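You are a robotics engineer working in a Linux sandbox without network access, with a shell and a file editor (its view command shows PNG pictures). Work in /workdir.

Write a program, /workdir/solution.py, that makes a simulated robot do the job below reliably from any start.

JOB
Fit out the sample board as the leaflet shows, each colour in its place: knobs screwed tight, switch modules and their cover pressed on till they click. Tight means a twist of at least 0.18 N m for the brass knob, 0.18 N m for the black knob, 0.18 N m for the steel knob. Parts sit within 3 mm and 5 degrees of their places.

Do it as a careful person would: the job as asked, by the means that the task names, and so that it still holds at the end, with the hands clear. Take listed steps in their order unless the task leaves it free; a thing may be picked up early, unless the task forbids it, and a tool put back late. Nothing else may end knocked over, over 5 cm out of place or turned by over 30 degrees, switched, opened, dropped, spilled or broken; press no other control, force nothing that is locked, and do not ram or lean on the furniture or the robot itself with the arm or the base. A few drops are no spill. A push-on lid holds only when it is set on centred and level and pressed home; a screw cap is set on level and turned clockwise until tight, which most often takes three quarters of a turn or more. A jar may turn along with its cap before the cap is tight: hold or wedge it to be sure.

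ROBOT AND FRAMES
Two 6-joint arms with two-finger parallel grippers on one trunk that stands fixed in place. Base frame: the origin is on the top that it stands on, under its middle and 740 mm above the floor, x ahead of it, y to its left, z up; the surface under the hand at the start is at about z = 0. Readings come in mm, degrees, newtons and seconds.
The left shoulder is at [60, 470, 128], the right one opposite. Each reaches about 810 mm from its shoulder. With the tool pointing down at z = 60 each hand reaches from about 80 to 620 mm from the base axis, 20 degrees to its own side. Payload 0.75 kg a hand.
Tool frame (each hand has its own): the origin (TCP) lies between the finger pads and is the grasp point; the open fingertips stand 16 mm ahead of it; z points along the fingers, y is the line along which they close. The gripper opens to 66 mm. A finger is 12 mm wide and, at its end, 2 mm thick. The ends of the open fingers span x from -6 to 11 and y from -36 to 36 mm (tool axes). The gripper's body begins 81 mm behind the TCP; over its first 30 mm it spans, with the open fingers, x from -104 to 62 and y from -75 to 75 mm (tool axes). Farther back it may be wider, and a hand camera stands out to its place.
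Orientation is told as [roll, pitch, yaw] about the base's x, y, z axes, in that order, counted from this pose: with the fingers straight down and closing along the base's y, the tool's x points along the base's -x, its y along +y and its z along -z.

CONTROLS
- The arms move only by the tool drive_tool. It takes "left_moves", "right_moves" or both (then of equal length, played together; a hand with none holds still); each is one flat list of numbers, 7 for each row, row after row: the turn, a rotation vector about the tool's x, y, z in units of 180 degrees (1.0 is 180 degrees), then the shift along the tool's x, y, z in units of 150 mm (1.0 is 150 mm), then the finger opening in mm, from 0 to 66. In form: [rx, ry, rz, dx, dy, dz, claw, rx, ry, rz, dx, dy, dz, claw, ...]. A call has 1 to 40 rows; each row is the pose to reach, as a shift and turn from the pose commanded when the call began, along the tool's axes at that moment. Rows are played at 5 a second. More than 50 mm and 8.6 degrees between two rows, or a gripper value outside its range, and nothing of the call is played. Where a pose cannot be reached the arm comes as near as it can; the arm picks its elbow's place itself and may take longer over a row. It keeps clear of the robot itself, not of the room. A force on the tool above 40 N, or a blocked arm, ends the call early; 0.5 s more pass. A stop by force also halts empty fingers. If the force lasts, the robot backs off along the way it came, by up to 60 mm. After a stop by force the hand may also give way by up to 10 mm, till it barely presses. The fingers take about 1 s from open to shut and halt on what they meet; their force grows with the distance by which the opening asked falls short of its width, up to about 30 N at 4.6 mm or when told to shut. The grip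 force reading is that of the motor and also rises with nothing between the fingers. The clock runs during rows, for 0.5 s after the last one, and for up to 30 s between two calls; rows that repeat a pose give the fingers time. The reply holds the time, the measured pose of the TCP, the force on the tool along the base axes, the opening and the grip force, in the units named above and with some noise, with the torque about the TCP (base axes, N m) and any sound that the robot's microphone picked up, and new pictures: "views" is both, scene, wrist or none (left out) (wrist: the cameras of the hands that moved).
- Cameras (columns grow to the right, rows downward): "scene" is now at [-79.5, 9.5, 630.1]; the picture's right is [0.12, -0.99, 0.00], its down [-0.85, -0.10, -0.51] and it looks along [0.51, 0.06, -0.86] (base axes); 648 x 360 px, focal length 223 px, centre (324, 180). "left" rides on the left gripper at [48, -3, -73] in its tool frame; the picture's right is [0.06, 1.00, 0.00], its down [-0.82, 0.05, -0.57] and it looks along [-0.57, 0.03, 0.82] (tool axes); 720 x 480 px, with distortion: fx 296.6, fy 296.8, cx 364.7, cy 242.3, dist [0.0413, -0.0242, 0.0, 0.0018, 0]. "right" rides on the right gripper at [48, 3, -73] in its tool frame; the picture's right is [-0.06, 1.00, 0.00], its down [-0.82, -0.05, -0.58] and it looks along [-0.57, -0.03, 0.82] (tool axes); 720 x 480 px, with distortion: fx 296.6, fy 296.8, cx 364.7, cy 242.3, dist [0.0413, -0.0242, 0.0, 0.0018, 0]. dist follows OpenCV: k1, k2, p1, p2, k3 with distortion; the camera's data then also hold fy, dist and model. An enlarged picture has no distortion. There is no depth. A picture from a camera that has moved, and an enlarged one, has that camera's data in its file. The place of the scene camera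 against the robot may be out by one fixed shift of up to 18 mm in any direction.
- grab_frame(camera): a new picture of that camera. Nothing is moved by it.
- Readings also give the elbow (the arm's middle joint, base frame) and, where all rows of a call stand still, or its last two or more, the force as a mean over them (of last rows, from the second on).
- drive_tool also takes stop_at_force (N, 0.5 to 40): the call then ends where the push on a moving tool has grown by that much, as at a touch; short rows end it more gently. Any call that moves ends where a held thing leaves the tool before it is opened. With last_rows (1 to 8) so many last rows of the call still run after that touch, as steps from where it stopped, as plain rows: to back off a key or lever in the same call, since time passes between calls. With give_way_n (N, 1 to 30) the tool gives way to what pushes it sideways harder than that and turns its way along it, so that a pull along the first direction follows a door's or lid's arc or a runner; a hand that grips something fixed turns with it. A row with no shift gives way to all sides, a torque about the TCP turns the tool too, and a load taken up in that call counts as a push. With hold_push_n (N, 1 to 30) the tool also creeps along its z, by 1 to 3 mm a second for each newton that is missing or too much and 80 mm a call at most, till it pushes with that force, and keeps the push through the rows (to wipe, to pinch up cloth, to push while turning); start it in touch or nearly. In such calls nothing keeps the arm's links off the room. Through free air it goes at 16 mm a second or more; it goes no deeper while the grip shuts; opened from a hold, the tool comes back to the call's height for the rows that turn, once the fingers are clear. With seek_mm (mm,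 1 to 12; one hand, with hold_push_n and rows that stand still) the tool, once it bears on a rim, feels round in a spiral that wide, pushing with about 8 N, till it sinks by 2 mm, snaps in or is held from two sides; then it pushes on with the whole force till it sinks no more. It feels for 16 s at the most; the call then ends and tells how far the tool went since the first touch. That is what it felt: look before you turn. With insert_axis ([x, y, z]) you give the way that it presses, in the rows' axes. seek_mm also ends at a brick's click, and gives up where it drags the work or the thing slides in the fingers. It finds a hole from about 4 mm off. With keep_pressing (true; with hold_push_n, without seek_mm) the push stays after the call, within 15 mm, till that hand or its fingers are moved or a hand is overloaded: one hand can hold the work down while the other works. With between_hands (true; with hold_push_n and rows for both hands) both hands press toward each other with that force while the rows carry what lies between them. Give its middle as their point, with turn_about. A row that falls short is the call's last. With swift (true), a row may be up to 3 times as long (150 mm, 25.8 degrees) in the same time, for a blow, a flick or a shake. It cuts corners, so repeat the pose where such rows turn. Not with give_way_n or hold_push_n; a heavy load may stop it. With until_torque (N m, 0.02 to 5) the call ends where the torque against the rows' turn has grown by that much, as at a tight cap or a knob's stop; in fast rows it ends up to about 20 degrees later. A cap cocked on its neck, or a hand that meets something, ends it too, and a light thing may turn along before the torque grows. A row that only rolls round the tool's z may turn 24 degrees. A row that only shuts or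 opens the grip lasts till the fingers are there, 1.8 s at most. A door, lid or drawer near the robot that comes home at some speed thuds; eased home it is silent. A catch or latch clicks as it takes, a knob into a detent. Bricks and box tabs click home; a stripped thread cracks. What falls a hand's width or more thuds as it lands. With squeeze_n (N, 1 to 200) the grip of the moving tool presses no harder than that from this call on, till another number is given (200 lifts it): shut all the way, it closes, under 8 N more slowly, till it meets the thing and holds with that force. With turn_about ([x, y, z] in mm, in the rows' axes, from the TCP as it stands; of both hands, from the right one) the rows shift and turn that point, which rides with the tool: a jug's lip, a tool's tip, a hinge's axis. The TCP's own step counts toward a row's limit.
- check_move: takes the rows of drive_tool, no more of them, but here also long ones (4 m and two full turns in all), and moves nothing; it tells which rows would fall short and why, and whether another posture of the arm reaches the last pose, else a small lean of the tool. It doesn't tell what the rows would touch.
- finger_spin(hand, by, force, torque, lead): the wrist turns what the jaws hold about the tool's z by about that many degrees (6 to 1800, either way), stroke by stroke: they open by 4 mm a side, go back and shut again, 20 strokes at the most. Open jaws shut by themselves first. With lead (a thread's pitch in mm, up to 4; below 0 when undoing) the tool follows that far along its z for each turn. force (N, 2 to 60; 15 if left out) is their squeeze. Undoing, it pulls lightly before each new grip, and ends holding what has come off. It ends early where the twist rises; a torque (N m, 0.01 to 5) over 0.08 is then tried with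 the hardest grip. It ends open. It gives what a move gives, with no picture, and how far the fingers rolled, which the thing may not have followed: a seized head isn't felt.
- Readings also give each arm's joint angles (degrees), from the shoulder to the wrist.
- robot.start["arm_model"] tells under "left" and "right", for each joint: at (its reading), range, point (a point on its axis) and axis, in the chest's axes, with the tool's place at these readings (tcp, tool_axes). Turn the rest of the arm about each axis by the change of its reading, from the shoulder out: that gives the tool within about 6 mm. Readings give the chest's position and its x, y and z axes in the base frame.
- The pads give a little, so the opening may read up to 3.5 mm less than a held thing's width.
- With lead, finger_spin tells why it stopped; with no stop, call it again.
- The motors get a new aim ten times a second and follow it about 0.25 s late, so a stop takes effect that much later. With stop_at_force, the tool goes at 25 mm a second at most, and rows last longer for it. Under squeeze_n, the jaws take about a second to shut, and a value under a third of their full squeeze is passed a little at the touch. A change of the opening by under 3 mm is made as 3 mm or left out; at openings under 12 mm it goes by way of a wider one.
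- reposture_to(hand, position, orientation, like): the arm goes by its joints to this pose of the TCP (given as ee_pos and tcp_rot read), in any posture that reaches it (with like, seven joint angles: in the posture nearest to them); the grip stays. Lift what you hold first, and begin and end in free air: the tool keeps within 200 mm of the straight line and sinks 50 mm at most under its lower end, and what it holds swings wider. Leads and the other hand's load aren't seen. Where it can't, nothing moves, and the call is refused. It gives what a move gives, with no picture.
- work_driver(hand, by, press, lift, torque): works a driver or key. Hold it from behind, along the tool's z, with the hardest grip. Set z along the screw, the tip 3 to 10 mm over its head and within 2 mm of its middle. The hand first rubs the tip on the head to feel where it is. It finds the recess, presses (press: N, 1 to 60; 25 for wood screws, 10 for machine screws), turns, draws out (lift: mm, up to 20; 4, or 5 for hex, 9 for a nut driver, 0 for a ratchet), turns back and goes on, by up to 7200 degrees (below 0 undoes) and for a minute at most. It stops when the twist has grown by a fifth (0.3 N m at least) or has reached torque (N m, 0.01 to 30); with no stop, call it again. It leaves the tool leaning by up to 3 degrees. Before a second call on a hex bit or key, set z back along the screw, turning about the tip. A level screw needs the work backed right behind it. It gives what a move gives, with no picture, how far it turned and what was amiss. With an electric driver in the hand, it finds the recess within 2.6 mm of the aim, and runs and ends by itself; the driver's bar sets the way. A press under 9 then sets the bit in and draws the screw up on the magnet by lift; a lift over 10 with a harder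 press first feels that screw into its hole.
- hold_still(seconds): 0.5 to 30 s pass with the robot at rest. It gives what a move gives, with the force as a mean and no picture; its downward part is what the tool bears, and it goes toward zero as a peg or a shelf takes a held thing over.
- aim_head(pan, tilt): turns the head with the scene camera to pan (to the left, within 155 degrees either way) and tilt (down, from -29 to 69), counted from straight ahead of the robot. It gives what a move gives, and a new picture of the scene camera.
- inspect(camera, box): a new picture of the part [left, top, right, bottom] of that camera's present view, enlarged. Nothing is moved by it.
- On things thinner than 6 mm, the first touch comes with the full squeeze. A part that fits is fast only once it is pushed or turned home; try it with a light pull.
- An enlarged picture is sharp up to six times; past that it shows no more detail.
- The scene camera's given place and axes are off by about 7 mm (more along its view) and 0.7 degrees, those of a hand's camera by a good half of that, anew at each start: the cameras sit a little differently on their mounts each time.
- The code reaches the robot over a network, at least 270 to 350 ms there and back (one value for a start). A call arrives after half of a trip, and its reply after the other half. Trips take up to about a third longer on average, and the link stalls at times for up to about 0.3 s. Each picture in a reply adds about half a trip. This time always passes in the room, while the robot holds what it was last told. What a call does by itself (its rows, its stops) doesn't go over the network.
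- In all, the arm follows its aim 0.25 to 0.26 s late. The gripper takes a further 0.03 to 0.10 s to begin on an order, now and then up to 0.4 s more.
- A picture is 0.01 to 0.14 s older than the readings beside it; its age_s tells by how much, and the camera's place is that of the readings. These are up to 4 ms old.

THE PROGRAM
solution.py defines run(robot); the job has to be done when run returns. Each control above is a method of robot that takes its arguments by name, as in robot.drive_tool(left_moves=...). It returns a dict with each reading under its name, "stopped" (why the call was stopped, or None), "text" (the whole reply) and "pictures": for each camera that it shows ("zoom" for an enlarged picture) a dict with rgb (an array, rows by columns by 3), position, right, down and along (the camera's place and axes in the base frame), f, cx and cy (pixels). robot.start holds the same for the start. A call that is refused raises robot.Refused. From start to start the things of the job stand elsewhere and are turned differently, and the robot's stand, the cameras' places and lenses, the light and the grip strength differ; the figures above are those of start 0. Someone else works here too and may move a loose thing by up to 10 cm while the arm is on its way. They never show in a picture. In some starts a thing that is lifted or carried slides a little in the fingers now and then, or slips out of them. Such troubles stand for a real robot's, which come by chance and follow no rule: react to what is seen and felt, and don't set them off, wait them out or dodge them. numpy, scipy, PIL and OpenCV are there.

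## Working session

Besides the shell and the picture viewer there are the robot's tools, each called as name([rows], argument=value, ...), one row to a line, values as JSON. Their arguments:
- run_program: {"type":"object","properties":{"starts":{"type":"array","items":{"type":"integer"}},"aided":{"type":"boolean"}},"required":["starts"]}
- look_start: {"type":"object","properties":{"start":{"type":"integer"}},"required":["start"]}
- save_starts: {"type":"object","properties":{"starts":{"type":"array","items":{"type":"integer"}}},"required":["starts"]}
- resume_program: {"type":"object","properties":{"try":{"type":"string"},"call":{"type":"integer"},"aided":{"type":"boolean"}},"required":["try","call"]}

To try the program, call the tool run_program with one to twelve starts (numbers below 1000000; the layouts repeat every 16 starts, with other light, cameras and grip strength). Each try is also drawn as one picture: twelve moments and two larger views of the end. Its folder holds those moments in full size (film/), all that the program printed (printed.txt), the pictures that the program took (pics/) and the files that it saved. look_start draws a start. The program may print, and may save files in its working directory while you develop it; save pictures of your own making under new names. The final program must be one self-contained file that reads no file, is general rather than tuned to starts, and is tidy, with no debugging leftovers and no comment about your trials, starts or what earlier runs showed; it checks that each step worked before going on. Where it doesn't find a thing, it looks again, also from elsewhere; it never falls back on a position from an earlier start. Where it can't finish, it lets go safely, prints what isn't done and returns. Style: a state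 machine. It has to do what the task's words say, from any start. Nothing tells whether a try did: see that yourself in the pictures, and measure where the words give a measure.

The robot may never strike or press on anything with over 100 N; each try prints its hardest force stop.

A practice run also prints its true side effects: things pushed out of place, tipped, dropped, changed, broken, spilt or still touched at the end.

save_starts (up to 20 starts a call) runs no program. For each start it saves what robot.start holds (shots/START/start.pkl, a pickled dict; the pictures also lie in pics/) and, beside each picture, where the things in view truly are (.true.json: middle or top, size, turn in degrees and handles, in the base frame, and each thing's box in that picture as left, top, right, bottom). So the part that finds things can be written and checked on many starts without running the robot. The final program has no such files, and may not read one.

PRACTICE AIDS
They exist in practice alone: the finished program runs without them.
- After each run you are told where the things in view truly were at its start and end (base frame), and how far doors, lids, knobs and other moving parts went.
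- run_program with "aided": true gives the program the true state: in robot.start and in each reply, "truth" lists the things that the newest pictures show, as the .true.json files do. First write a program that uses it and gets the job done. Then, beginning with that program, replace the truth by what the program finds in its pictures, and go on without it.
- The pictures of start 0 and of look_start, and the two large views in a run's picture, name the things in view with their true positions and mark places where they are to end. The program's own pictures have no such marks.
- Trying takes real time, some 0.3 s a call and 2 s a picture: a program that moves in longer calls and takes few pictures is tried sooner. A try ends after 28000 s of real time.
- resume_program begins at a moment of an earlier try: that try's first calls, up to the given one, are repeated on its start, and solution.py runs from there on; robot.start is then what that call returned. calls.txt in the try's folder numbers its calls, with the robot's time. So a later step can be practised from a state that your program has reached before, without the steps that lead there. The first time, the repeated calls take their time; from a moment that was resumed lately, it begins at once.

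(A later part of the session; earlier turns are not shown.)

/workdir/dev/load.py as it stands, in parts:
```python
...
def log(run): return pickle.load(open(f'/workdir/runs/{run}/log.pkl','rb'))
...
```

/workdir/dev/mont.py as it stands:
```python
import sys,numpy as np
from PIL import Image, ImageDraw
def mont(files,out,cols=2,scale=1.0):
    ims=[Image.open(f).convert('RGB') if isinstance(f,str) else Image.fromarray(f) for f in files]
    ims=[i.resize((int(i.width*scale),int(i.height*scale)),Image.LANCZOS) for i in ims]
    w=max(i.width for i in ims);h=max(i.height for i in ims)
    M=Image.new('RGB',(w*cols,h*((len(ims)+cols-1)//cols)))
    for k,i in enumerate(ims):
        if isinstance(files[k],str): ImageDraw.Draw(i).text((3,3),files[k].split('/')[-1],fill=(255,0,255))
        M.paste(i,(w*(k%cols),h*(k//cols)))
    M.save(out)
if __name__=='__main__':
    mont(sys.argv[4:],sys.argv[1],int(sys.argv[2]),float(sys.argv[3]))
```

```bash
cd /workdir && cat src/k_job.py
```

```text
# ---------------------------------------------------------------------------------------------
# The job
# ---------------------------------------------------------------------------------------------

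TIGHT_TORQUE = 0.18
MOST_FAILURES = 10


class Job(Planner):
    """The state machine. Each state does one step, checks it, and returns the next state."""

    def __init__(self, robot):
        super().__init__(robot)
        self.part = self.arm = self.grasp = self.stopover = self.local_board = None
        self.calibrated, self.setbacks, self.inspections = False, 0, 0
        self.spin, self.clicks, self.drag = 0, 0, 0.0
        self.leads, self.swept = [], False

    def run(self):
        state = self.prepare
        while state is not None:
            dbg_state(self, state)
            try:
                state = state()
            except Setback as setback:
                print(f"{state.__name__}: {setback}")
                dbg('SETBACK', state.__name__, setback)
                self.setbacks += 1
                if self.part is not None:
                    self.part.failures += 1
                state = self.recover if self.setbacks < MOST_FAILURES + 4 else self.finish

    # Getting to know the table

    def prepare(self):
        """Moves the arms out of sight, finds the board, and measures how the cameras and arms are off."""
        for arm in self.arms:
            self.park(arm)
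        self.link.call("aim_head", pan=0, tilt=58 + 3 * (self.setbacks % 3))
        self.board = self.scene_error = None
        self.fit_mounts()
        self.survey()
        self.calibrate()
        self.calibrated = True
        return self.look_over

    def look_over(self):
        """Takes stock of the table before the next part."""
        self.survey()
        self.table_before, self.setbacks = self.table, 0
        return self.choose

    def choose(self):
        """Takes up the next part in the leaflet's order and plans how to move it."""
        self.part = part = next((part for part in self.parts if not part.done), None)
        if part is None:
            return self.inspect
        if part.failures >= MOST_FAILURES or dbg_stop(part):
            return self.finish
        if part.placed:
            return self.revisit
        if part.pose is None:
            return self.search
        ways = self.ways_to_place(part, part.pose)
        if not ways or ways[0][0] > 25:
            ways += self.ways_by_stopover(part)
        for cost, grasp, stopover in by_cost(ways)[:25]:
            self.park(self.other(grasp.arm))
            if grasp.arm.accepts([grasp.hand(part.pose, back) for back in (HOVER, 20, 0)]):
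                dbg('CHOOSE', part.name, grasp.arm.side, cost, grasp.spin, grasp.lean, grasp.opening, stopover is not None and untwist(stopover))
                self.arm, self.grasp, self.stopover = grasp.arm, grasp, stopover
                return self.approach
            dbg('  refused', grasp.arm.side, cost, grasp.spin, grasp.lean)
        return self.drag_out

    # Looking for a part that is not where it should be

    def search(self):
        """Lists the spots where the scene camera shows something that may be the part."""
        self.survey()
        part, overview = self.part, self.table.views[0]
        if part.pose is not None:
            return self.choose
        spots = odd_spots(self.table, self.table_before, part, self.board_blocks(), self.explained())[:4]
        self.leads = [(overview.eye, spot, self.zoom(overview, spot, 0.25)) for spot in spots]
        if part.last_seen is not None:
            spot = part.last_seen[:3, 3]
            self.leads.insert(2, (spot + 500 * UP, spot, self.zoom(overview, spot, 0.25)))
        self.swept = False
        dbg('  leads', *[lead[1][:2] for lead in self.leads])
        return self.examine

    def sweep(self):
        """Looks over the table with the hands' cameras, for what the scene camera cannot see."""
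        self.swept = True
        for arm in self.arms:
            self.arm = arm
            self.park(self.other(arm))
            for x, y, yaw in ((400, 330, 0), (330, 150, -20), (220, 200, -90), (220, 300, -160), (250, 450, 60)):
                joints = self.lookout(arm, planar(x, arm.sign * y, 230, arm.sign * yaw) @ FLIP)
                if joints is not None:
                    arm.travel(joints, self.blocks())
                    table = TableMap([arm.look()])
                    known = self.explained() + self.board_blocks() + POLE_BLOCKS + BASE_BLOCKS
                    self.leads += [(table.views[0].eye, spot, None) for spot in odd_spots(table, None, self.part, [], known)[:1]]
        return self.examine

    def examine(self):
        """Has a close look at the next spot where the part may be."""
        part = self.part
        if not self.leads:
            if not self.swept:
                return self.sweep
            part.failures += 3
            raise Setback(f"the {part.name} is not to be found")
        eye, spot, overview = self.leads.pop(0)
        relief = Relief(spot, self.board, self.blocks(part)[1:])
        spot = relief.along_sight(eye, spot, 0.7 * part.shape.height)
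        self.arm = min(self.arms, key=lambda arm: np.linalg.norm(arm.shoulder - spot))
        views = self.views_of(self.arm, spot) + [view for view in [overview] if view is not None]
        if len(views) < 2:
            return self.examine
        near = self.hiding(part, shift(*spot) @ inverse(part.shape.middle))
        fit = fit_fallen(views, part, relief, spot, near, self.board @ part.place)
        dbg('  examined', spot, '->', (fit.pose @ part.shape.middle)[:3, 3], 'yaw', yaw_of(fit.pose), 'tilt', tilt_of(fit.pose), fit.support, fit.strength, fit.count)
        for view in views: dbg_fit('fallen', view, part.wire, fit.pose)
        if fit.support < 0.55 or fit.strength < 0.45:
            return self.examine
        missing = [one for one in self.parts if one.shape is part.shape and one.pose is None and not one.placed]
        part = likeliest(self.table, missing, fit.pose)
        even = np.ptp(relief.at(carry(fit.pose, part.shape.hull))) < 1
        pose = fit.pose
        if part.shape is STONE:  # It is the same either way up.
            pose = min((pose, pose @ shift(z=STONE.height) @ FLIP), key=tilt_of)
        part.pose = levelled(pose, pose[2, 3]) if tilt_of(pose) < (8 if even else 2.5) else pose
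        if part.shape is DOOR:
            part.pose = face_hole(views, part.pose)
        part.astray = False
        part.placed = part.examined = self.in_place(part)
        return self.choose if part is self.part else self.examine

    # Taking a part

    def sight_part(self, reach):
        """Finds the part with the hand's camera; tells how far it is from where it was thought to be."""
        part, view = self.part, self.arm.look()
        fit = self.see_part(view, part, reach)
        if fit.support < 0.55:
            part.lose(part.pose)
            raise Setback(f"the {part.name} is not where it was")
        before, part.pose = part.pose, face_hole([view], fit.pose) if part.shape is DOOR else fit.pose
        change = offset(part.pose, before)
        return np.linalg.norm(change[:2]), np.linalg.norm(change[3:])

    def approach(self):
        """Brings the open hand over the part."""
        arm, part, grasp = self.arm, self.part, self.grasp
        arm.claw = grasp.opening
        arm.travel(arm.need(grasp.hand(part.pose, HOVER)), self.blocks())
        if max(self.sight_part(16)) > 8:
            part.failures += 1
            return self.choose
        arm.move(grasp.hand(part.pose, part.shape.grip_depth + 12))
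        self.sight_part(3)
        return self.take

    def take(self):
        """Lowers the fingers beside the part, shuts them and lifts it."""
        arm, part, grasp = self.arm, self.part, self.grasp
        pose, hand, above = part.pose, grasp.hand(part.pose), grasp.hand(part.pose, part.shape.grip_depth + 7)
        part.lose(pose)
        arm.move(above)
        arm.settle(above, 1.5, 1.5, sag=3)
        arm.move(hand, 6)
        if not arm.settle(hand, 1.3, 1.5, 5, sag=1.8) and not arm.settle(hand, 3, 3, 0, sag=3.5):
            raise Setback(f"the fingers do not get down beside the {part.name}")
        slip = untwist(inverse(arm.hand) @ hand) * [1, 0, 1, 0, 1, 0]
        arm.grip(0, 6)
        dbg('  grip', arm.opening, arm.link.last[arm.side + '_gripper_force'])
        if not arm.holds(grasp.width):
            raise Setback(f"the fingers did not shut on the {part.name}")
        arm.load, arm.width, arm.held = part, grasp.width, twist(slip) @ inverse(grasp.hold)
        arm.move(arm.within_reach(shift(z=22) @ arm.hand))
        if self.stopover is not None:
            return self.set_down
        self.sight_load()
        return self.bring

    def drag_out(self):
        """Presses the shut fingertips on a part that cannot be gripped where it lies, and draws it into the open."""
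        part = self.part
        for _, arm, hand, step in self.ways_to_drag(part)[:60:3]:
            self.park(self.other(arm))
            if arm.accepts([shift(z=25) @ hand, hand, shift(*step) @ hand]):
                break
        else:
            part.lose(part.pose)
            raise Setback(f"the {part.name} cannot be reached")
        dbg('DRAG', part.name, arm.side, untwist(hand @ FLIP), step, untwist(part.pose))
        self.arm, arm.claw, pose = arm, 0.0, part.pose
        part.failures += 1
        arm.travel(arm.need(shift(z=25) @ hand), self.blocks())
        self.sight_part(16)
        hand = shift(*offset(part.pose, pose)[:2]) @ hand
        part.lose(shift(*step) @ part.pose)
        arm.move(shift(z=7) @ hand)
        arm.settle(shift(z=7) @ hand, 1.5, 2.0, sag=3)
        arm.move(hand, 3, push=7.0)
        dbg('  pressed', offset(arm.hand, hand), arm.force)
        arm.move(shift(*step) @ shift(z=min(0.0, arm.hand[2, 3] - hand[2, 3])) @ hand, 4, push=7.0)
        dbg('  dragged', offset(arm.hand, shift(*step) @ hand), arm.force)
        arm.relax()
        self.draw_back()
        return self.choose

    def sight_load(self):
        view = self.arm.look()
        if not self.see_held(view, self.arm):
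            raise Setback(f"the {self.part.name} is not as it should be between the fingers")
        return view

    def set_down(self):
        """Rests the part on a stopover and lets go of it."""
        arm, part, spot = self.arm, self.part, self.stopover
        arm.travel(arm.need(shift(z=25) @ spot @ inverse(arm.held)), self.blocks())
        view = arm.look()
        sure = self.see_held(view, arm)
        if carry(spot, part.shape.hull)[:, 2].min() > 5:
            about = shift(*(inverse(self.board) @ spot)[:3, 3])
            spot = inverse(self.board) @ spot
            spot = self.see_board(view, arm, self.board, about) @ spot
        down = spot @ inverse(arm.held)
        if sure:
            arm.move(shift(z=7) @ down)
            arm.settle(shift(z=7) @ down, 2.0, 1.5, sag=3)
        for height in range(0 if sure else 21, -7, -3):
            arm.move(shift(z=height) @ down, 3, push=3.0)
            dbg('  set down', offset(arm.hand, down))
            if arm.hand[2, 3] > down[2, 3] + height + (-1.5 if sure else 2.5):
                break
        pose = arm.hand @ arm.held
        self.let_go()
        if sure and tilt_of(spot) < 5:
            part.pose, part.astray = levelled(pose, self.stopover[2, 3]), False
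        else:
            part.lose(pose)
        return self.choose

    def let_go(self):
        """Stops pushing, opens the fingers and draws them back."""
        arm = self.arm
        arm.load = None
        arm.relax()
        arm.grip(arm.opening + 12)
        self.draw_back()

    def draw_back(self):
        arm, start = self.arm, self.arm.hand
        arm.move(arm.within_reach(start @ shift(z=-14)), 5, learn=False, rest=0)
        arm.move(arm.within_reach(start @ shift(z=-HOVER)), learn=not arm.lost_aim)
        arm.restore_aim()

    # Putting it in its place

    def place_at(self, height):
        """A frame straight over the part's place, at some height over the table, turned as the hand is to be."""
        return self.local_board @ shift(z=height - self.part.place[2, 3]) @ self.part.place @ turn_z(self.spin)

    def over_place(self, height):
        """The hand's pose that holds the part's underside there. The hand will turn a knob, so it has to be upright."""
        held = self.arm.held @ turn_z(self.grasp.spin)
        if self.part.shape is KNOB:
            held = frame(FLIP[:3, :3], held[:3, 3])
        return self.place_at(height) @ inverse(held)

    def over_part(self, back=0.0):
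        """The pose of the empty hand at the part in its place."""
        return self.place_at(self.part.place[2, 3] + back) @ upright_grip(self.part.shape)

    def height(self):
        """How high the underside of the held part is over the table."""
        return (inverse(self.local_board) @ self.arm.hand @ self.arm.held)[2, 3]

    def sight_place(self):
        self.local_board = self.see_board(self.sight_load(), self.arm, self.local_board, self.part.place)

    def bring(self):
        """Carries the part to its place and looks at that. A door, which blocks the view, stops short for the look."""
        arm, part = self.arm, self.part
        self.local_board, self.clicks = self.board, self.link.clicks
        self.spin = self.grasp.spin if part.shape is DOOR else self.arm_for_place(part, arm)[1]
        short = shift(*self.board[:3, 0] * (-30 if part.shape is DOOR else 0))
        arm.travel(arm.need(arm.within_reach(short @ self.over_place(ENTRY[part.shape] + 18))), self.blocks())
        self.sight_place()
        return self.insert

    def line_up(self):
        """Holds the part just over its place, as exactly as the arm can."""
        arm, entry = self.arm, ENTRY[self.part.shape]
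        arm.move(self.over_place(entry + 7), 6)
        self.sight_place()
        arm.settle(self.over_place(entry + 4), 0.6, 0.7, 6, sag=2)

    def circle(self, radius, push):
        """Feels round the place's middle while it pushes lightly."""
        arm, hand = self.arm, self.over_place(self.height())
        turns = np.radians(np.arange(0, 406, 45)) if radius else []
        poses = [shift(radius * math.cos(turn), radius * math.sin(turn)) @ hand for turn in turns]
        arm.follow([arm.need(pose) for pose in poses + [hand] for _ in range(2)], push=push)
        dbg('  circle', radius, 'height', self.height(), 'miss', offset(arm.hand, self.over_place(self.height())), arm.force)

    def lower(self, floor, good_enough):
        """Lowers the part step by step; where it is held up, circles till it goes on. Tells if it got down.

        Once the part is in its pocket or on its stud, those know better than the camera where it belongs.
        """
        arm, radii = self.arm, [0.0, 1.2, 2.0, 3.0]
        for _ in range(14):
            before = self.height()
            arm.move(self.over_place(max(floor, before - 6)), 2.0, learn=False)
            dbg('  lower', self.height(), 'miss', offset(arm.hand, self.over_place(self.height())), arm.force)
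            while before - 1.5 < self.height() >= good_enough:
                if not radii:
                    return False
                self.circle(radii.pop(0), 5.0)
            if self.height() < good_enough:
                return True
            miss = offset(arm.hand, self.over_place(self.height()))[:2]
            if self.height() < ENTRY[self.part.shape] - 4 and math.hypot(*miss) > 1.5:
                self.local_board = shift(*0.7 * miss) @ self.local_board
        return False

    def insert(self):
        """Lowers the part into its place; a knob goes on its stud and has to catch the thread."""
        part, floor = self.part, self.part.place[2, 3]
        for attempt in range(2 if part.shape is KNOB else 3):
            self.line_up()
            if part.shape is KNOB:
                if tilt_of(self.arm.held @ FLIP) > 4:
                    raise Setback(f"the {part.name} is askew between the fingers")
                self.lower(floor + 2, STUD_TOP + 0.5)
                self.circle(1.2 * attempt, 4.0)
                part.placed = True
                part.placed = self.thread_catches()
            elif self.lower(floor - 1, floor + 3.0):
                self.circle(0, 6.0)
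                part.placed = True
            if part.placed:
                self.let_go()
                return self.check
        raise Setback(f"the {part.name} does not go in")

    def thread_catches(self):
        """Gives the knob its first turn and tries it with a light pull."""
        arm = self.arm
        arm.roll(150 - arm.joints[5], until_torque=0.15)
        self.drag = float(np.clip(arm.resistance, 0.03, 0.09))
        before, hand = self.height(), arm.hand
        for lift in (1.5, 3.0, 5.0):
            arm.move(shift(z=lift) @ hand, 2.5, learn=False)
            dbg('  pull', lift, before, self.height() - before, self.drag, arm.force)
            if self.height() - before < 0.25 * lift and (arm.force[2] < -6 or lift > 2):
                return True
        arm.move(shift(z=10) @ hand, 4, learn=False)
        arm.restore_aim()
        return False

    def revisit(self):
        """Brings the empty hand back over a part that is in its place."""
        self.arm, self.spin = self.arm_for_place(self.part)
        self.local_board = self.board
        self.park(self.other(self.arm))
        self.arm.travel(self.arm.need(self.arm.within_reach(self.over_part(HOVER))), self.blocks())
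        return self.check

    def check(self):
        """Looks whether the part sits in its place, and goes on to fasten it if it needs that."""
        arm, part = self.arm, self.part
        if arm.opening < part.shape.size[1] + 8:
            arm.grip(part.shape.size[1] + 14)
        view = arm.look()
        self.local_board = self.see_board(view, arm, self.local_board, part.place, part)
        if not self.sits(view, part, self.local_board) and not part.examined:
            part.lose(self.board @ part.place)
            raise Setback(f"the {part.name} does not sit in its place")
        if part.shape in (STONE, DOOR) or part.fastened:
            part.done = True
            return self.look_over
        return self.screw if part.shape is KNOB else self.press

    # Fastening it

    def grip_knob(self, wound):
        """Shuts the fingers on the knob on its stud, with the last joint wound to some angle."""
        arm = self.arm
        arm.relax()
        arm.grip(KNOB.size[1] + 13, 1)
        arm.roll(wound - arm.aim[5])
        for _ in range(2):
            self.spin = wrap(self.spin + arm.need(self.over_part(2))[5] - wound)
        hand = self.over_part(2)
        if not arm.settle(hand, 0.7, 1.0, 5, sag=1.8) and not arm.settle(hand, 2.0, 2.5, 3, sag=3.5):
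            raise Setback("the fingers do not get down beside the knob")
        arm.grip(0, 2)
        if not arm.holds(KNOB.size[1]):
            raise Setback("the fingers did not shut on the knob")

    def screw(self):
        """Runs the knob down its thread, stroke by stroke, till the twist rises."""
        arm = self.arm
        arm.move(self.over_part(22))
        arm.settle(self.over_part(22), 1.5, 1.5, sag=3)
        arm.move(self.over_part(2), 6)
        for _ in range(12):
            self.grip_knob(-150)
            reply = arm.roll(300, until_torque=0.1)
            dbg('  stroke', arm.joints[5], arm.resistance, offset(arm.hand, self.over_part(2))[:3], arm.force)
            if reply["stopped"] or arm.resistance > self.drag + 0.12:
                self.let_go()
                return self.tighten
            self.drag = (self.drag + arm.resistance) / 2
        part = self.part
        self.let_go()
        part.lose(self.board @ part.place)
        raise Setback(f"the {part.name} does not get tight")

    def tighten(self):
        """Takes a fresh, centred grip and twists in small steps till the torque is well over what is asked."""
        arm, part = self.arm, self.part
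        self.spin = self.arm_for_place(part, arm)[1]
        arm.move(arm.within_reach(self.over_part(30)))
        self.local_board = self.see_board(arm.look(), arm, self.local_board, part.place)
        arm.move(self.over_part(22))
        arm.move(self.over_part(2), 6)
        self.grip_knob(arm.joints[5])
        twists, reached = [0.0], 0.0
        while len(twists) < 18 and reached < 1.45 * TIGHT_TORQUE:
            arm.roll(1.5, rest=3)
            twists.append(arm.resistance - self.drag)
            reached = np.mean(sorted(twists)[-2:])
        dbg('  twists', np.array(twists), self.drag, offset(arm.hand, self.over_part(2))[:3])
        self.let_go()
        if reached < 1.15 * TIGHT_TORQUE:
            raise Setback(f"the {part.name} is not tight yet")
        part.fastened = True
        return self.check

    def press(self):
        """Presses on the part with the fingertips, harder and harder, till it clicks."""
        arm, part = self.arm, self.part
        if self.link.clicks == self.clicks:
            arm.grip(40 if part.shape is COVER else 0, 2)
            top = self.over_part(part.shape.grip_depth)
            above = shift(z=16 if part.shape is COVER else 8) @ top
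            arm.move(above)
            arm.settle(above, 1.0, 1.5, sag=2)
            arm.move(shift(z=1) @ top, 2.5, learn=False)
            for push in range(6, 40, 4):
                arm.follow([arm.need(shift(z=arm.hand[2, 3] - top[2, 3]) @ top)] * 2, push=push)
                dbg('  press', push, offset(arm.hand, top), arm.force)
                if self.link.clicks > self.clicks or arm.force[2] > 33:
                    break
            arm.relax()
            self.draw_back()
        if self.link.clicks == self.clicks:
            raise Setback(f"the {part.name} did not click")
        part.fastened = True
        return self.check

    # When something has gone wrong, and at the end

    def recover(self):
        """Gets the hand empty and clear of the work."""
        arm = self.arm
        if not self.calibrated:
            return self.prepare
        if arm is not None and arm.load is not None:
            part = arm.load
            if not arm.holds(arm.width):
                part.lose(arm.hand @ arm.held)
                arm.load = None
                self.draw_back()
                return self.choose
            if not part.placed:
                arm.move(arm.within_reach(shift(z=max(0.0, 75 - (arm.hand @ arm.held)[2, 3])) @ arm.hand), 6, learn=False)
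                arm.restore_aim()
                spots = self.spots_for_load(self.grasp)
                if spots:
                    self.stopover = spots[3 * (self.setbacks - 1) % len(spots)]
                    return self.set_down
                raise Setback(f"there is no room to put the {part.name} down")
        if arm is not None and not arm.parked:
            self.let_go()
        if self.part is not None and self.part.placed:
            self.survey()
        return self.choose

    def inspect(self):
        """Looks whether all parts still sit in their places, and has those seen to that do not."""
        self.inspections += 1
        for part in self.parts if self.inspections < 3 else ():
            view = sharpest(self.table.views, self.pose_of(part)[:3, 3])
            edges, blocks = self.board_edges(self.board, part)
            board = refine([view], edges, self.board, self.board, [2, 2, 1, 0.2, 0.2, 0.4], (4, 3, 2, 1.5), blocks).pose
            part.done = self.sits(view, part, board)
        return self.finish if all(part.done for part in self.parts) else self.choose

    def finish(self):
        """Leaves the hands empty and clear, and tells how things stand."""
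        for arm in self.arms:
            try:
                if arm.load is not None:
                    self.arm = arm
                    self.put_down_here()
                self.park(arm)
            except Setback as setback:
                print(f"finish: {setback}")
        missing = [part.name for part in self.parts if not part.done]
        print("Not done: " + ", ".join(missing) if missing else "The sample board is fitted out.")

    def put_down_here(self):
        """Lowers what the hand holds till something bears it, and lets go."""
        arm = self.arm
        arm.load, hand = None, arm.hand
        for depth in range(3, int(hand[2, 3] - FINGERTIP), 3):
            arm.move(shift(z=-depth) @ hand, 3, push=3.0)
            if arm.hand[2, 3] > hand[2, 3] - depth + 2.5:
                break
        self.let_go()


def run(robot):
    Job(robot).run()
```

```bash
cd /workdir && cat src/z_debug.py src/e_parts.py src/f_hand.py; cat dev/lint.py; ls runs | tail -20; ls dev
```

```text
import pickle, traceback, time, base64
np.set_printoptions(precision=2, suppress=True, linewidth=250)
_D = dict(n=0, t=0.0, lines=open('trace.txt', 'w'), fits=[], calls=[], pic=None, job=None, pics=0, snaps={})
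STOP_AT = None
RESUME = None
def _fmt(a):
    if isinstance(a, (float, np.floating)): return f'{a:.2f}'
    if isinstance(a, tuple): return '(' + ' '.join(_fmt(x) for x in a) + ')'
    if isinstance(a, np.ndarray) and a.ndim == 1: return '[' + ' '.join(f'{x:.2f}' for x in a) + ']'
    return str(a)
def dbg(*a):
    _D['lines'].write(f"{_D['n']:4d} {_D['t']:5.0f} " + ' '.join(_fmt(x) for x in a) + '\n'); _D['lines'].flush()
def dbg_stop(part): return STOP_AT is not None and STOP_AT in part.name
def dbg_fit(tag, view, edges, pose, blocks=()):
    _D['fits'].append(dict(tag=tag, n=_D['n'], pic=view.meta, cam=view.pose, open=np.packbits(view.open > .5), edges=edges.__dict__, pose=pose,
                           blocks=[(b.pose, b.half) for b in blocks], part=_D['job'].part and _D['job'].part.name))
_view = View.__init__
def _view_init(self, picture, pose):
    _view(self, picture, pose); self.meta = {a: b for a, b in picture.items() if a != 'rgb'}
View.__init__ = _view_init
_call = Link.call
def _logged(self, name, **k):
    try: r = _call(self, name, **k)
    except Setback as e: dbg('   >> REFUSED', e); raise
    _D['n'] += 1; _D['t'] = self.last['time_s']
    for c, p in r.get('pictures', {}).items(): p['index'] = _D['pics']; p['n'] = _D['n']; _D['pics'] += 1
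    _D['calls'].append(dict({a: b for a, b in r.items() if a != 'pictures'}, call=name, args=k, n=_D['n'], pics=[{a: b for a, b in p.items() if a != 'rgb'} for p in r.get('pictures', {}).values()]))
    t = r.get('text', '')
    extra = [l for l in t.split('\n') if l and not l.startswith(('left_', 'right_', 'chest', 'head', 'time_s', 'truth', 'left joints allow', 'right joints allow'))]
    if name not in ('grab_frame', 'inspect', 'check_move', 'aim_head') and (r.get('stopped') or extra): dbg('   >>', name, r.get('stopped'), ' | '.join(extra)[:400])
    return r
Link.call = _logged
_SH = dict(STONE=STONE, DOOR=DOOR, KNOB=KNOB, MODULE=MODULE, COVER=COVER)
def _pack(v, job):
    if isinstance(v, Arm): return ('@arm', job.arms.index(v))
    if isinstance(v, Part): return ('@part', job.parts.index(v))
    if isinstance(v, Shape): return ('@shape', [k for k in _SH if _SH[k] is v][0])
    if isinstance(v, Link): return ('@link',)
    if isinstance(v, (TableMap, View)): return None
    if isinstance(v, tuple): return tuple(_pack(x, job) for x in v)
    if isinstance(v, list): return [_pack(x, job) for x in v]
    if type(v).__name__ in ('Grasp', 'Block'): return ('@obj', type(v).__name__, {k: _pack(x, job) for k, x in v.__dict__.items()})
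    if callable(v): return ('@state', v.__name__)
    return v
def _unpack(v, job):
    if isinstance(v, list): return [_unpack(x, job) for x in v]
    if isinstance(v, tuple) and v and isinstance(v[0], str) and v[0].startswith('@'):
        if v[0] == '@obj':
            o = object.__new__(globals()[v[1]]); o.__dict__.update({k: _unpack(x, job) for k, x in v[2].items()}); return o
        return {'@arm': lambda: job.arms[v[1]], '@part': lambda: job.parts[v[1]], '@shape': lambda: _SH[v[1]], '@link': lambda: job.link, '@state': lambda: getattr(job, v[1])}[v[0]]()
    return v
def dbg_state(job, state):
    d = lambda o, skip=(): {k: _pack(v, job) for k, v in o.__dict__.items() if k not in skip}
    _D['snaps'][_D['n'], state.__name__] = pickle.dumps(dict(state=state.__name__, n=_D['n'], clicks=job.link.clicks, job=d(job, ('arms', 'parts')), arms=[d(a) for a in job.arms],
        parts=[d(p, ('place', 'finish', 'name', 'edges', 'wire')) for p in job.parts], last={k: v for k, v in job.link.last.items() if k not in ('pictures', 'truth')}))
    dbg('STATE', state.__name__, job.part and job.part.name)
def run(robot):
    first = None
    if RESUME:
        S = pickle.loads(base64.b64decode(RESUME))
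        class _R:
            start = dict(S['last'], pictures={s: dict(right=[1, 0, 0], down=[0, 1, 0], along=[0, 0, 1], position=[0, 0, 0]) for s in ('left', 'right')})
            def __getattr__(self, k): return getattr(robot, k)
        job = _D['job'] = Job(_R()); _D['n'] = S['n']
        for o, d in zip([job] + job.arms + job.parts, [S['job']] + S['arms'] + S['parts']): o.__dict__.update({k: _unpack(v, job) for k, v in d.items()})
        job.link.clicks = S.get('clicks', 0)
        first = getattr(job, S['state'])
        job.prepare = first
    else:
        job = _D['job'] = Job(robot)
    try: globals().get('EXPERIMENT', Job.run)(job)
    except Exception: dbg(traceback.format_exc()); print(traceback.format_exc()[-900:])
    finally:
        pickle.dump(dict(fits=_D['fits'], calls=_D['calls'], snaps=_D['snaps'], pics=_D['pics'], truth=robot.start.get('truth'), arms=[(a.mount, a.errors, a.trim) for a in job.arms], board=job.board), open('log.pkl', 'wb'))
# ---------------------------------------------------------------------------------------------
# The parts
# ---------------------------------------------------------------------------------------------

TOPPLED = 50.0


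class Part:
    """A part, its place in the board's frame, and what is known of where it is."""

    def __init__(self, name, shape, finish, x, y, z):
        self.name, self.shape, self.finish = name, shape, finish
        self.edges, self.wire = (KNOB_OUTLINE, KNOB_SILHOUETTE) if finish == "black" else (shape.edges, shape.wire)
        self.place = shift(x, y, z)
        self.pose = self.last_seen = None
        self.placed = self.examined = self.fastened = self.done = False
        self.failures, self.astray = 0, False

    def edges_at(self, pose):
        return self.edges if tilt_of(pose) < TOPPLED else self.wire

    def lose(self, pose):
        """Notes that the part may lie anyhow, somewhere about pose."""
        self.pose, self.last_seen, self.astray = None, pose, True
        self.placed = self.examined = self.fastened = self.done = False


def parts_in_order():
    """The parts in the order of the leaflet's steps, each with its place."""
    stones = zip(("marble", "granite", "limestone", "terrazzo"), ("white", "speckled", "tan", "pink"), COLUMNS)
    knobs = zip(("brass", "black", "steel"), ("gold", "black", "white"), COLUMNS)
    return ([Part(f"{name} sample", STONE, finish, STONE_ROW, y, POCKET_FLOOR) for name, finish, y in stones]
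            + [Part(f"{finish} door", DOOR, finish, DOOR_ROW, y, POCKET_FLOOR)
               for finish, y in zip(("blue", "white", "green"), COLUMNS)]
            + [Part(f"{name} knob", KNOB, finish, DOOR_ROW + HOLE_X, y, POCKET_FLOOR + DOOR.height)
               for name, finish, y in knobs]
            + [Part(f"{name} switch module", MODULE, "white", DOOR_ROW + side * MODULE_PITCH / 2, COLUMNS[3],
                    FRAME_TOP - 15) for name, side in (("far", 1), ("near", -1))]
            + [Part("switch cover", COVER, "gold", DOOR_ROW, COLUMNS[3], BOARD_TOP)])


# ---------------------------------------------------------------------------------------------
# The hand's own shape
# ---------------------------------------------------------------------------------------------

FINGERTIP = 16.0
WIDE_OPEN = 66.0


def on_finger(points, opening, side):
    """Points of a finger, given with y outward from its pad, in the hand's frame."""
    return (np.array(points, float) + [0, opening / 2, 0]) * [1, side, 1]


def finger_edges(opening):
    """The outline of both fingers as the hand's camera sees it."""
    outline = [((4.52, 0, 16.07), (-1.69, -0.06, 15.93), (0, 0, 1)),
               ((-1.97, -0.14, 15.95), (-14.98, 3.56, -19.93), (-1, -1, 0)),
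               ((7.99, 1.81, 15.29), (13.34, 13.91, -11.51), (0.5, 1, 0.5))]
    return Edges.join([line(*on_finger([start, end], opening, side), np.multiply(out, [1, side, 1]), -UP, -UP, 0.9,
                            DARK_INSIDE, 0.9) for side in (-1, 1) for start, end, out in outline])


def mask_fingers(view, hand, opening):
    """Marks the part of a hand camera's picture that its fingers fill."""
    outline = [(-18.3, 4.5, -29), (-2, 0, 16), (4.5, 0, 16), (8, 2, 16), (15.3, 18.2, -20), (16, 22, -27)]
    cover = np.zeros(view.open.shape, np.uint8)
    for side in (-1, 1):
        at = view.pixels(carry(hand, on_finger(outline, opening, side)))
        far = [at[-1] + [side * 900, 0], at[-1] + [side * 900, 900], at[0] + 2 * (at[0] - at[1])]
        cv2.fillPoly(cover, [np.vstack([at, far]).round().astype(np.int32)], 1)
    view.open *= 1 - cv2.dilate(cover, np.ones((11, 11), np.uint8))


def fit_mount(pictures, openings, nominal):
    """Where the camera truly sits on the hand, from pictures of the empty fingers."""
    views = [View(picture, nominal) for picture in pictures]
    edges, moves = [finger_edges(opening) for opening in openings], grid(span(9, .6), span(9, .6), span(14, 1), [0])
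    bonus = sum(edge_scores(view, shown, np.eye(4), moves, 3.0) for view, shown in zip(views[1:], edges[1:]))
    fit = max((refine(views, edges, pose, np.eye(4), [6, 6, 8, 0.25, 0.25, 0.25], (8, 5, 3, 2, 1.5))
               for pose in search(views[0], edges[0], np.eye(4), moves, 3.0, 4, bonus=bonus)),
              key=lambda found: found.strength)
    return inverse(fit.pose) @ nominal, fit.support


def finger_points(opening):
    sections = [(16, -2, 5, 2), (8, -5, 8, 5), (0, -8, 10, 9), (-10, -12, 12, 14), (-22, -16, 15, 22),
                (-40, -22, 22, 40), (-60, -25, 25, 42)]
    corners = [(x, y, z) for z, low, high, thick in sections for x in (low, high) for y in (0, thick)]
    return np.vstack([on_finger(corners, opening, side) for side in (-1, 1)])


BODY_POINTS = np.vstack([grid(np.linspace(-104, 62, 6), np.linspace(-75, 75, 5), [-81, -111]),
                         grid([-104, -20, 70], [-60, 0, 60], [-150]), grid([35, 70], [-22, 22], [-62])])


PINCH = shift(z=FINGERTIP - 3) @ turn_x(90)


def fit_held(view, edges, hand, pose, turning):
    """Fits a part between the fingers. It can only have slid along the pads and turned about the closing line."""
    pivot = hand @ PINCH
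    inside = inverse(pivot) @ pose
    edges, slides = edges.moved(inside), (span(9, 0.8), np.arange(-3, 10, 1.5), [0])
    fit = refine([view], edges, pivot, pivot, [0.6, 0.6, 0.3, 0.3, 0.3, 0.5], (3, 2, 1.5))
    for most in (12, 36) if turning else (0,):
        if most < 20 or fit.support < 0.65:
            sigma = [4, 4, 0.3, 0.3, 0.3, 0.2 + most / 3]
            slid = locate(view, edges, pivot, sigma, grid(*slides, span(most, 2)), 2.0, keep=6)
            fit = slid if slid.strength > fit.strength + 0.06 else fit
    fit.pose = fit.pose @ inside
    return fit


"""lint.py FILE : undefined globals, unused locals/globals, unknown attributes, long lines"""
import ast,sys,builtins,re,collections
src=open(sys.argv[1]).read(); tree=ast.parse(src)
glob=set(dir(builtins))
for n in tree.body:
    if isinstance(n,(ast.FunctionDef,ast.ClassDef)): glob.add(n.name)
    else:
        for m in ast.walk(n):
            if isinstance(m,ast.Name) and isinstance(m.ctx,ast.Store): glob.add(m.id)
            if isinstance(m,ast.alias): glob.add((m.asname or m.name).split('.')[0])
def funcs(body):
    for n in body:
        if isinstance(n,ast.FunctionDef): yield n
        elif isinstance(n,ast.ClassDef): yield from funcs(n.body)
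for f in funcs(tree.body):
    st=set(); ld=set()
    for m in ast.walk(f):
        if isinstance(m,ast.Name): (st if isinstance(m.ctx,ast.Store) else ld).add(m.id)
        elif isinstance(m,ast.arg): st.add(m.arg)
        elif isinstance(m,ast.FunctionDef) and m is not f: st.add(m.name)
        elif isinstance(m,ast.ExceptHandler) and m.name: st.add(m.name)
    for x in ld-st-glob: print('undefined',f.name,x)
    for x in st-ld-{'_','self'}: print('unused local',f.name,x)
    pass
words=collections.Counter(re.findall(r'[A-Za-z_]\w*',src))
for g in glob-set(dir(builtins)):
    if words[g]<2 and g!='run': print('unused global',g)
sa=set(); la=set()
for m in ast.walk(tree):
    if isinstance(m,ast.Attribute): (sa if isinstance(m.ctx,ast.Store) else la).add(m.attr)
    if isinstance(m,ast.ClassDef):
        for k in m.body:
            if isinstance(k,ast.FunctionDef): sa.add(k.name)
            else:
                for q in ast.walk(k):
                    if isinstance(q,ast.Name) and isinstance(q.ctx,ast.Store): sa.add(q.id)
print('unused attrs',sorted(a for a in sa-la if not a.startswith('__')))
import numpy,cv2,math
known=set(dir(numpy))|set(dir(cv2))|set(dir(math))|set(dir(numpy.ndarray))|set(dir(numpy.linalg))|set(dir(list))|set(dir(dict))|set(dir(str))
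print('unknown attrs',sorted(la-sa-known))
print('long lines',[i+1 for i,l in enumerate(src.split('\n')) if len(l)>120 and 'dbg' not in l])
022_start44
022_start45
022_start47
023_start48
023_start49
023_start50
023_start51
023_start52
023_start55
023_start56
023_start58
023_start59
023_start60
024_start52
025_start64
025_start67
025_start68
025_start69
025_start71
025_start77
b1.py
b2.py
build.sh
drop.py
e1.py
e2.py
e3.py
e4.py
e5.py
e6.py
ed.py
edge.py
f1.py
f2.py
f3.py
h1.py
h2.py
k1.py
kin0.py
lint.py
load.py
m1.py
m10.py
m11.py
m2.py
m3.py
m4.py
m5.py
m6.py
m7.py
m8.py
m9.py
mont.py
p1.py
p2.py
plot.py
r1.py
resume.sh
s1.py
s2.py
s3.py
s4.py
show.py
showf.py
slips.py
st.sh
story.py
sum.py
t1.py
t10.py
t2.py
t3.py
t4.py
t5.py
t6.py
t7.py
t8.py
t9.py
v1.py
v2.py
v3.py
vis0.py
vis1.py
x1.py
x2.py
x3.py
x_base.py
xlib.py
xlib2.py
```

```bash
cd /workdir && cat dev/load.py && cat dev/p2.py && python3 - <<'E'
import pickle,glob,re,collections
C=collections.Counter(); ex={}
for d in sorted(glob.glob('runs/025_*'))+glob.glob('runs/024_*'):
    try: L=pickle.load(open(d+'/log.pkl','rb'))
    except Exception as e: print(d,e); continue
    for c in L['calls']:
        if c['call']=='check_move':
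            t=re.sub(r'[-\d.]+','#',c['text'])
            t=re.sub(r'(#, )+#','#',t)
            k=tuple(sorted(set(re.findall(r"(robot's body|joint \d at its end|out of reach|too far|no row falls short|All)",c['text']))))
            C[k]+=1; ex.setdefault(k,c['text'])
for k,v in C.most_common(): print(v,k,'\n   ',ex[k][:700])
E
```

```text
import glob,pickle,sys,time
_src=''.join(open(f).read() for f in sorted(glob.glob('/workdir/src/[a-y]_*.py')))
open('/tmp/cat.py','w').write(_src)
exec(compile(_src,'/tmp/cat.py','exec'))
from mont import mont
np.set_printoptions(precision=2,suppress=True,linewidth=170)
def log(run): return pickle.load(open(f'/workdir/runs/{run}/log.pkl','rb'))
def pics(run): return [(r,c,p) for r in log(run) for c,p in r.get('pictures',{}).items()]
def truth(L):
    T={}
    for t in L[0]['truth']:
        n=t['name']
        T[n+'2' if n in T else n]=t
    return T
def draw(view,edges,pose,im=None,col=(0,255,0),blocks=(),k=1):
    if im is None: im=cv2.resize(view.rgb,None,fx=k,fy=k,interpolation=cv2.INTER_CUBIC)
    e=edges.moved(pose); e=e.only(view.visible(e,blocks))
    for u in view.pixels(e.point): cv2.circle(im,tuple(int(v) for v in ((u+.5)*k-.5)*16),14,col,-1,cv2.LINE_AA,4)
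    return im
def dbg(*a): pass
def dbg_fit(*a): pass
def snap(run,n,state=None):
    """the Job as it was at a STATE line"""
    L=log(run); k=[k for k in L['snaps'] if k[0]==n and (not state or k[1]==state)][-1]; S=pickle.loads(L['snaps'][k])
    class R:
        start=dict(S['last'],pictures={s:dict(right=[1,0,0],down=[0,1,0],along=[0,0,1],position=[0,0,0]) for s in('left','right')})
    job=Job(R()); SH=dict(STONE=STONE,DOOR=DOOR,KNOB=KNOB,MODULE=MODULE,COVER=COVER)
    def un(v):
        if isinstance(v,list): return [un(x) for x in v]
        if isinstance(v,tuple) and v and isinstance(v[0],str) and v[0].startswith('@'):
            if v[0]=='@obj':
                o=object.__new__(globals()[v[1]]); o.__dict__.update({k:un(x) for k,x in v[2].items()}); return o
            return {'@arm':lambda:job.arms[v[1]],'@part':lambda:job.parts[v[1]],'@shape':lambda:SH[v[1]],'@link':lambda:job.link,'@state':lambda:getattr(job,v[1])}[v[0]]()
        return v
    for o,d in zip([job]+job.arms+job.parts,[S['job']]+S['arms']+S['parts']): o.__dict__.update({k:un(v) for k,v in d.items()})
    return job
from p1 import *
def at(run,n,state='choose'):
    job=snap(run,n,state)
    for p,q in zip(job.parts,parts_in_order()): p.edges,p.wire=q.edges,q.wire
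    for a in job.arms: a.load=None
    return job
def why(job,part):
    print(part.name,untwist(part.pose),tilt_of(part.pose),'board',untwist(job.board)[[0,1,5]],'leaflet',untwist(job.leaflet)[[0,1,5]])
    bl=job.blocks(part)
    for arm in job.arms:
        a=ranked_grasps(arm,part.shape,part.pose,bl,STRAIGHT); b=ranked_grasps(arm,part.shape,part.pose,bl,leans_for(part.shape,part.pose))
        print(arm.side,len(a),len(b),[(round(c),g.spin,g.lean,g.opening) for c,g in (a[:3]+b[:5])])
    print('stopovers',[(round(c),s[:3,3].round()) for c,s in job.stopovers(part)])
    print(len(job.ways_to_place(part,part.pose)),[(round(c),g.arm.side,g.spin,g.lean) for c,g,d in job.ways_by_stopover(part)[:4]])
1749 ('joint 6 at its end',) 
    left hand would fall short: row 14, 15, 16, 17, 18, 19 (row 14: joint 6 at its end (1 is at the shoulder); short by 2.0 mm and 60.0 degrees; another posture of the arm reaches the last pose)
1204 () 
    every row is in reach
118 ("robot's body",) 
    left hand would fall short: row 13, 14, 17 (row 13: the arm would meet the robot's body; short by 2.0 mm and 4.0 degrees; another posture of the arm reaches the last pose)
```

```bash
cd /workdir && python3 - <<'E'
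import pickle,glob,re,collections,numpy as np
np.set_printoptions(precision=0,suppress=True,linewidth=200)
n=0;stat=collections.Counter()
for d in sorted(glob.glob('runs/025_*')):
    L=pickle.load(open(d+'/log.pkl','rb'))
    for c in L['calls']:
        if c['call']=='check_move':
            rows=np.array(list(c['args'].values())[0]).reshape(-1,7)
            jump=np.linalg.norm(np.diff(rows[:,:3],axis=0),axis=1).max()*180
            bad='joint 6' in c['text']
            stat[bad,jump>180]+=1
            if bad and n<2:
                n+=1; print(c['text']); print((rows[:,:3]*180).T)
print(stat)
E
```

```text
left hand would fall short: row 14, 15, 16, 17, 18, 19 (row 14: joint 6 at its end (1 is at the shoulder); short by 2.0 mm and 60.0 degrees; another posture of the arm reaches the last pose)
[[  -1.   -0.   -0.   -0.   -0.   -0.   -0.   -0.   -0.   -0.   -0.    0.    0.   -0.   -0.   -0.   -0.   -0.   -0.]
 [   0.    0.    0.    0.    0.    0.    0.    1.    1.    1.    1.    1.    1.   -1.   -1.   -1.   -1.   -1.   -1.]
 [   3.   15.   29.   43.   57.   71.   85.   99.  112.  126.  140.  154.  168. -178. -170. -170. -170. -170. -170.]]
left hand would fall short: row 14, 15, 16, 17, 18, 19 (row 14: joint 6 at its end (1 is at the shoulder); short by 2.0 mm and 61.0 degrees; another posture of the arm reaches the last pose)
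[[  -1.   -0.   -0.   -0.   -0.   -0.   -0.   -0.   -0.   -0.   -0.    0.    0.   -0.   -0.   -0.   -0.   -0.   -0.]
 [   0.    0.    0.    0.    0.    0.    0.    1.    1.    1.    1.    1.    1.   -1.   -1.   -1.   -1.   -1.   -1.]
 [   3.   15.   29.   43.   57.   71.   85.   99.  112.  126.  140.  154.  168. -178. -170. -170. -170. -170. -170.]]
Counter({(True, np.True_): 1749, (False, np.False_): 1185, (False, np.True_): 5})
```

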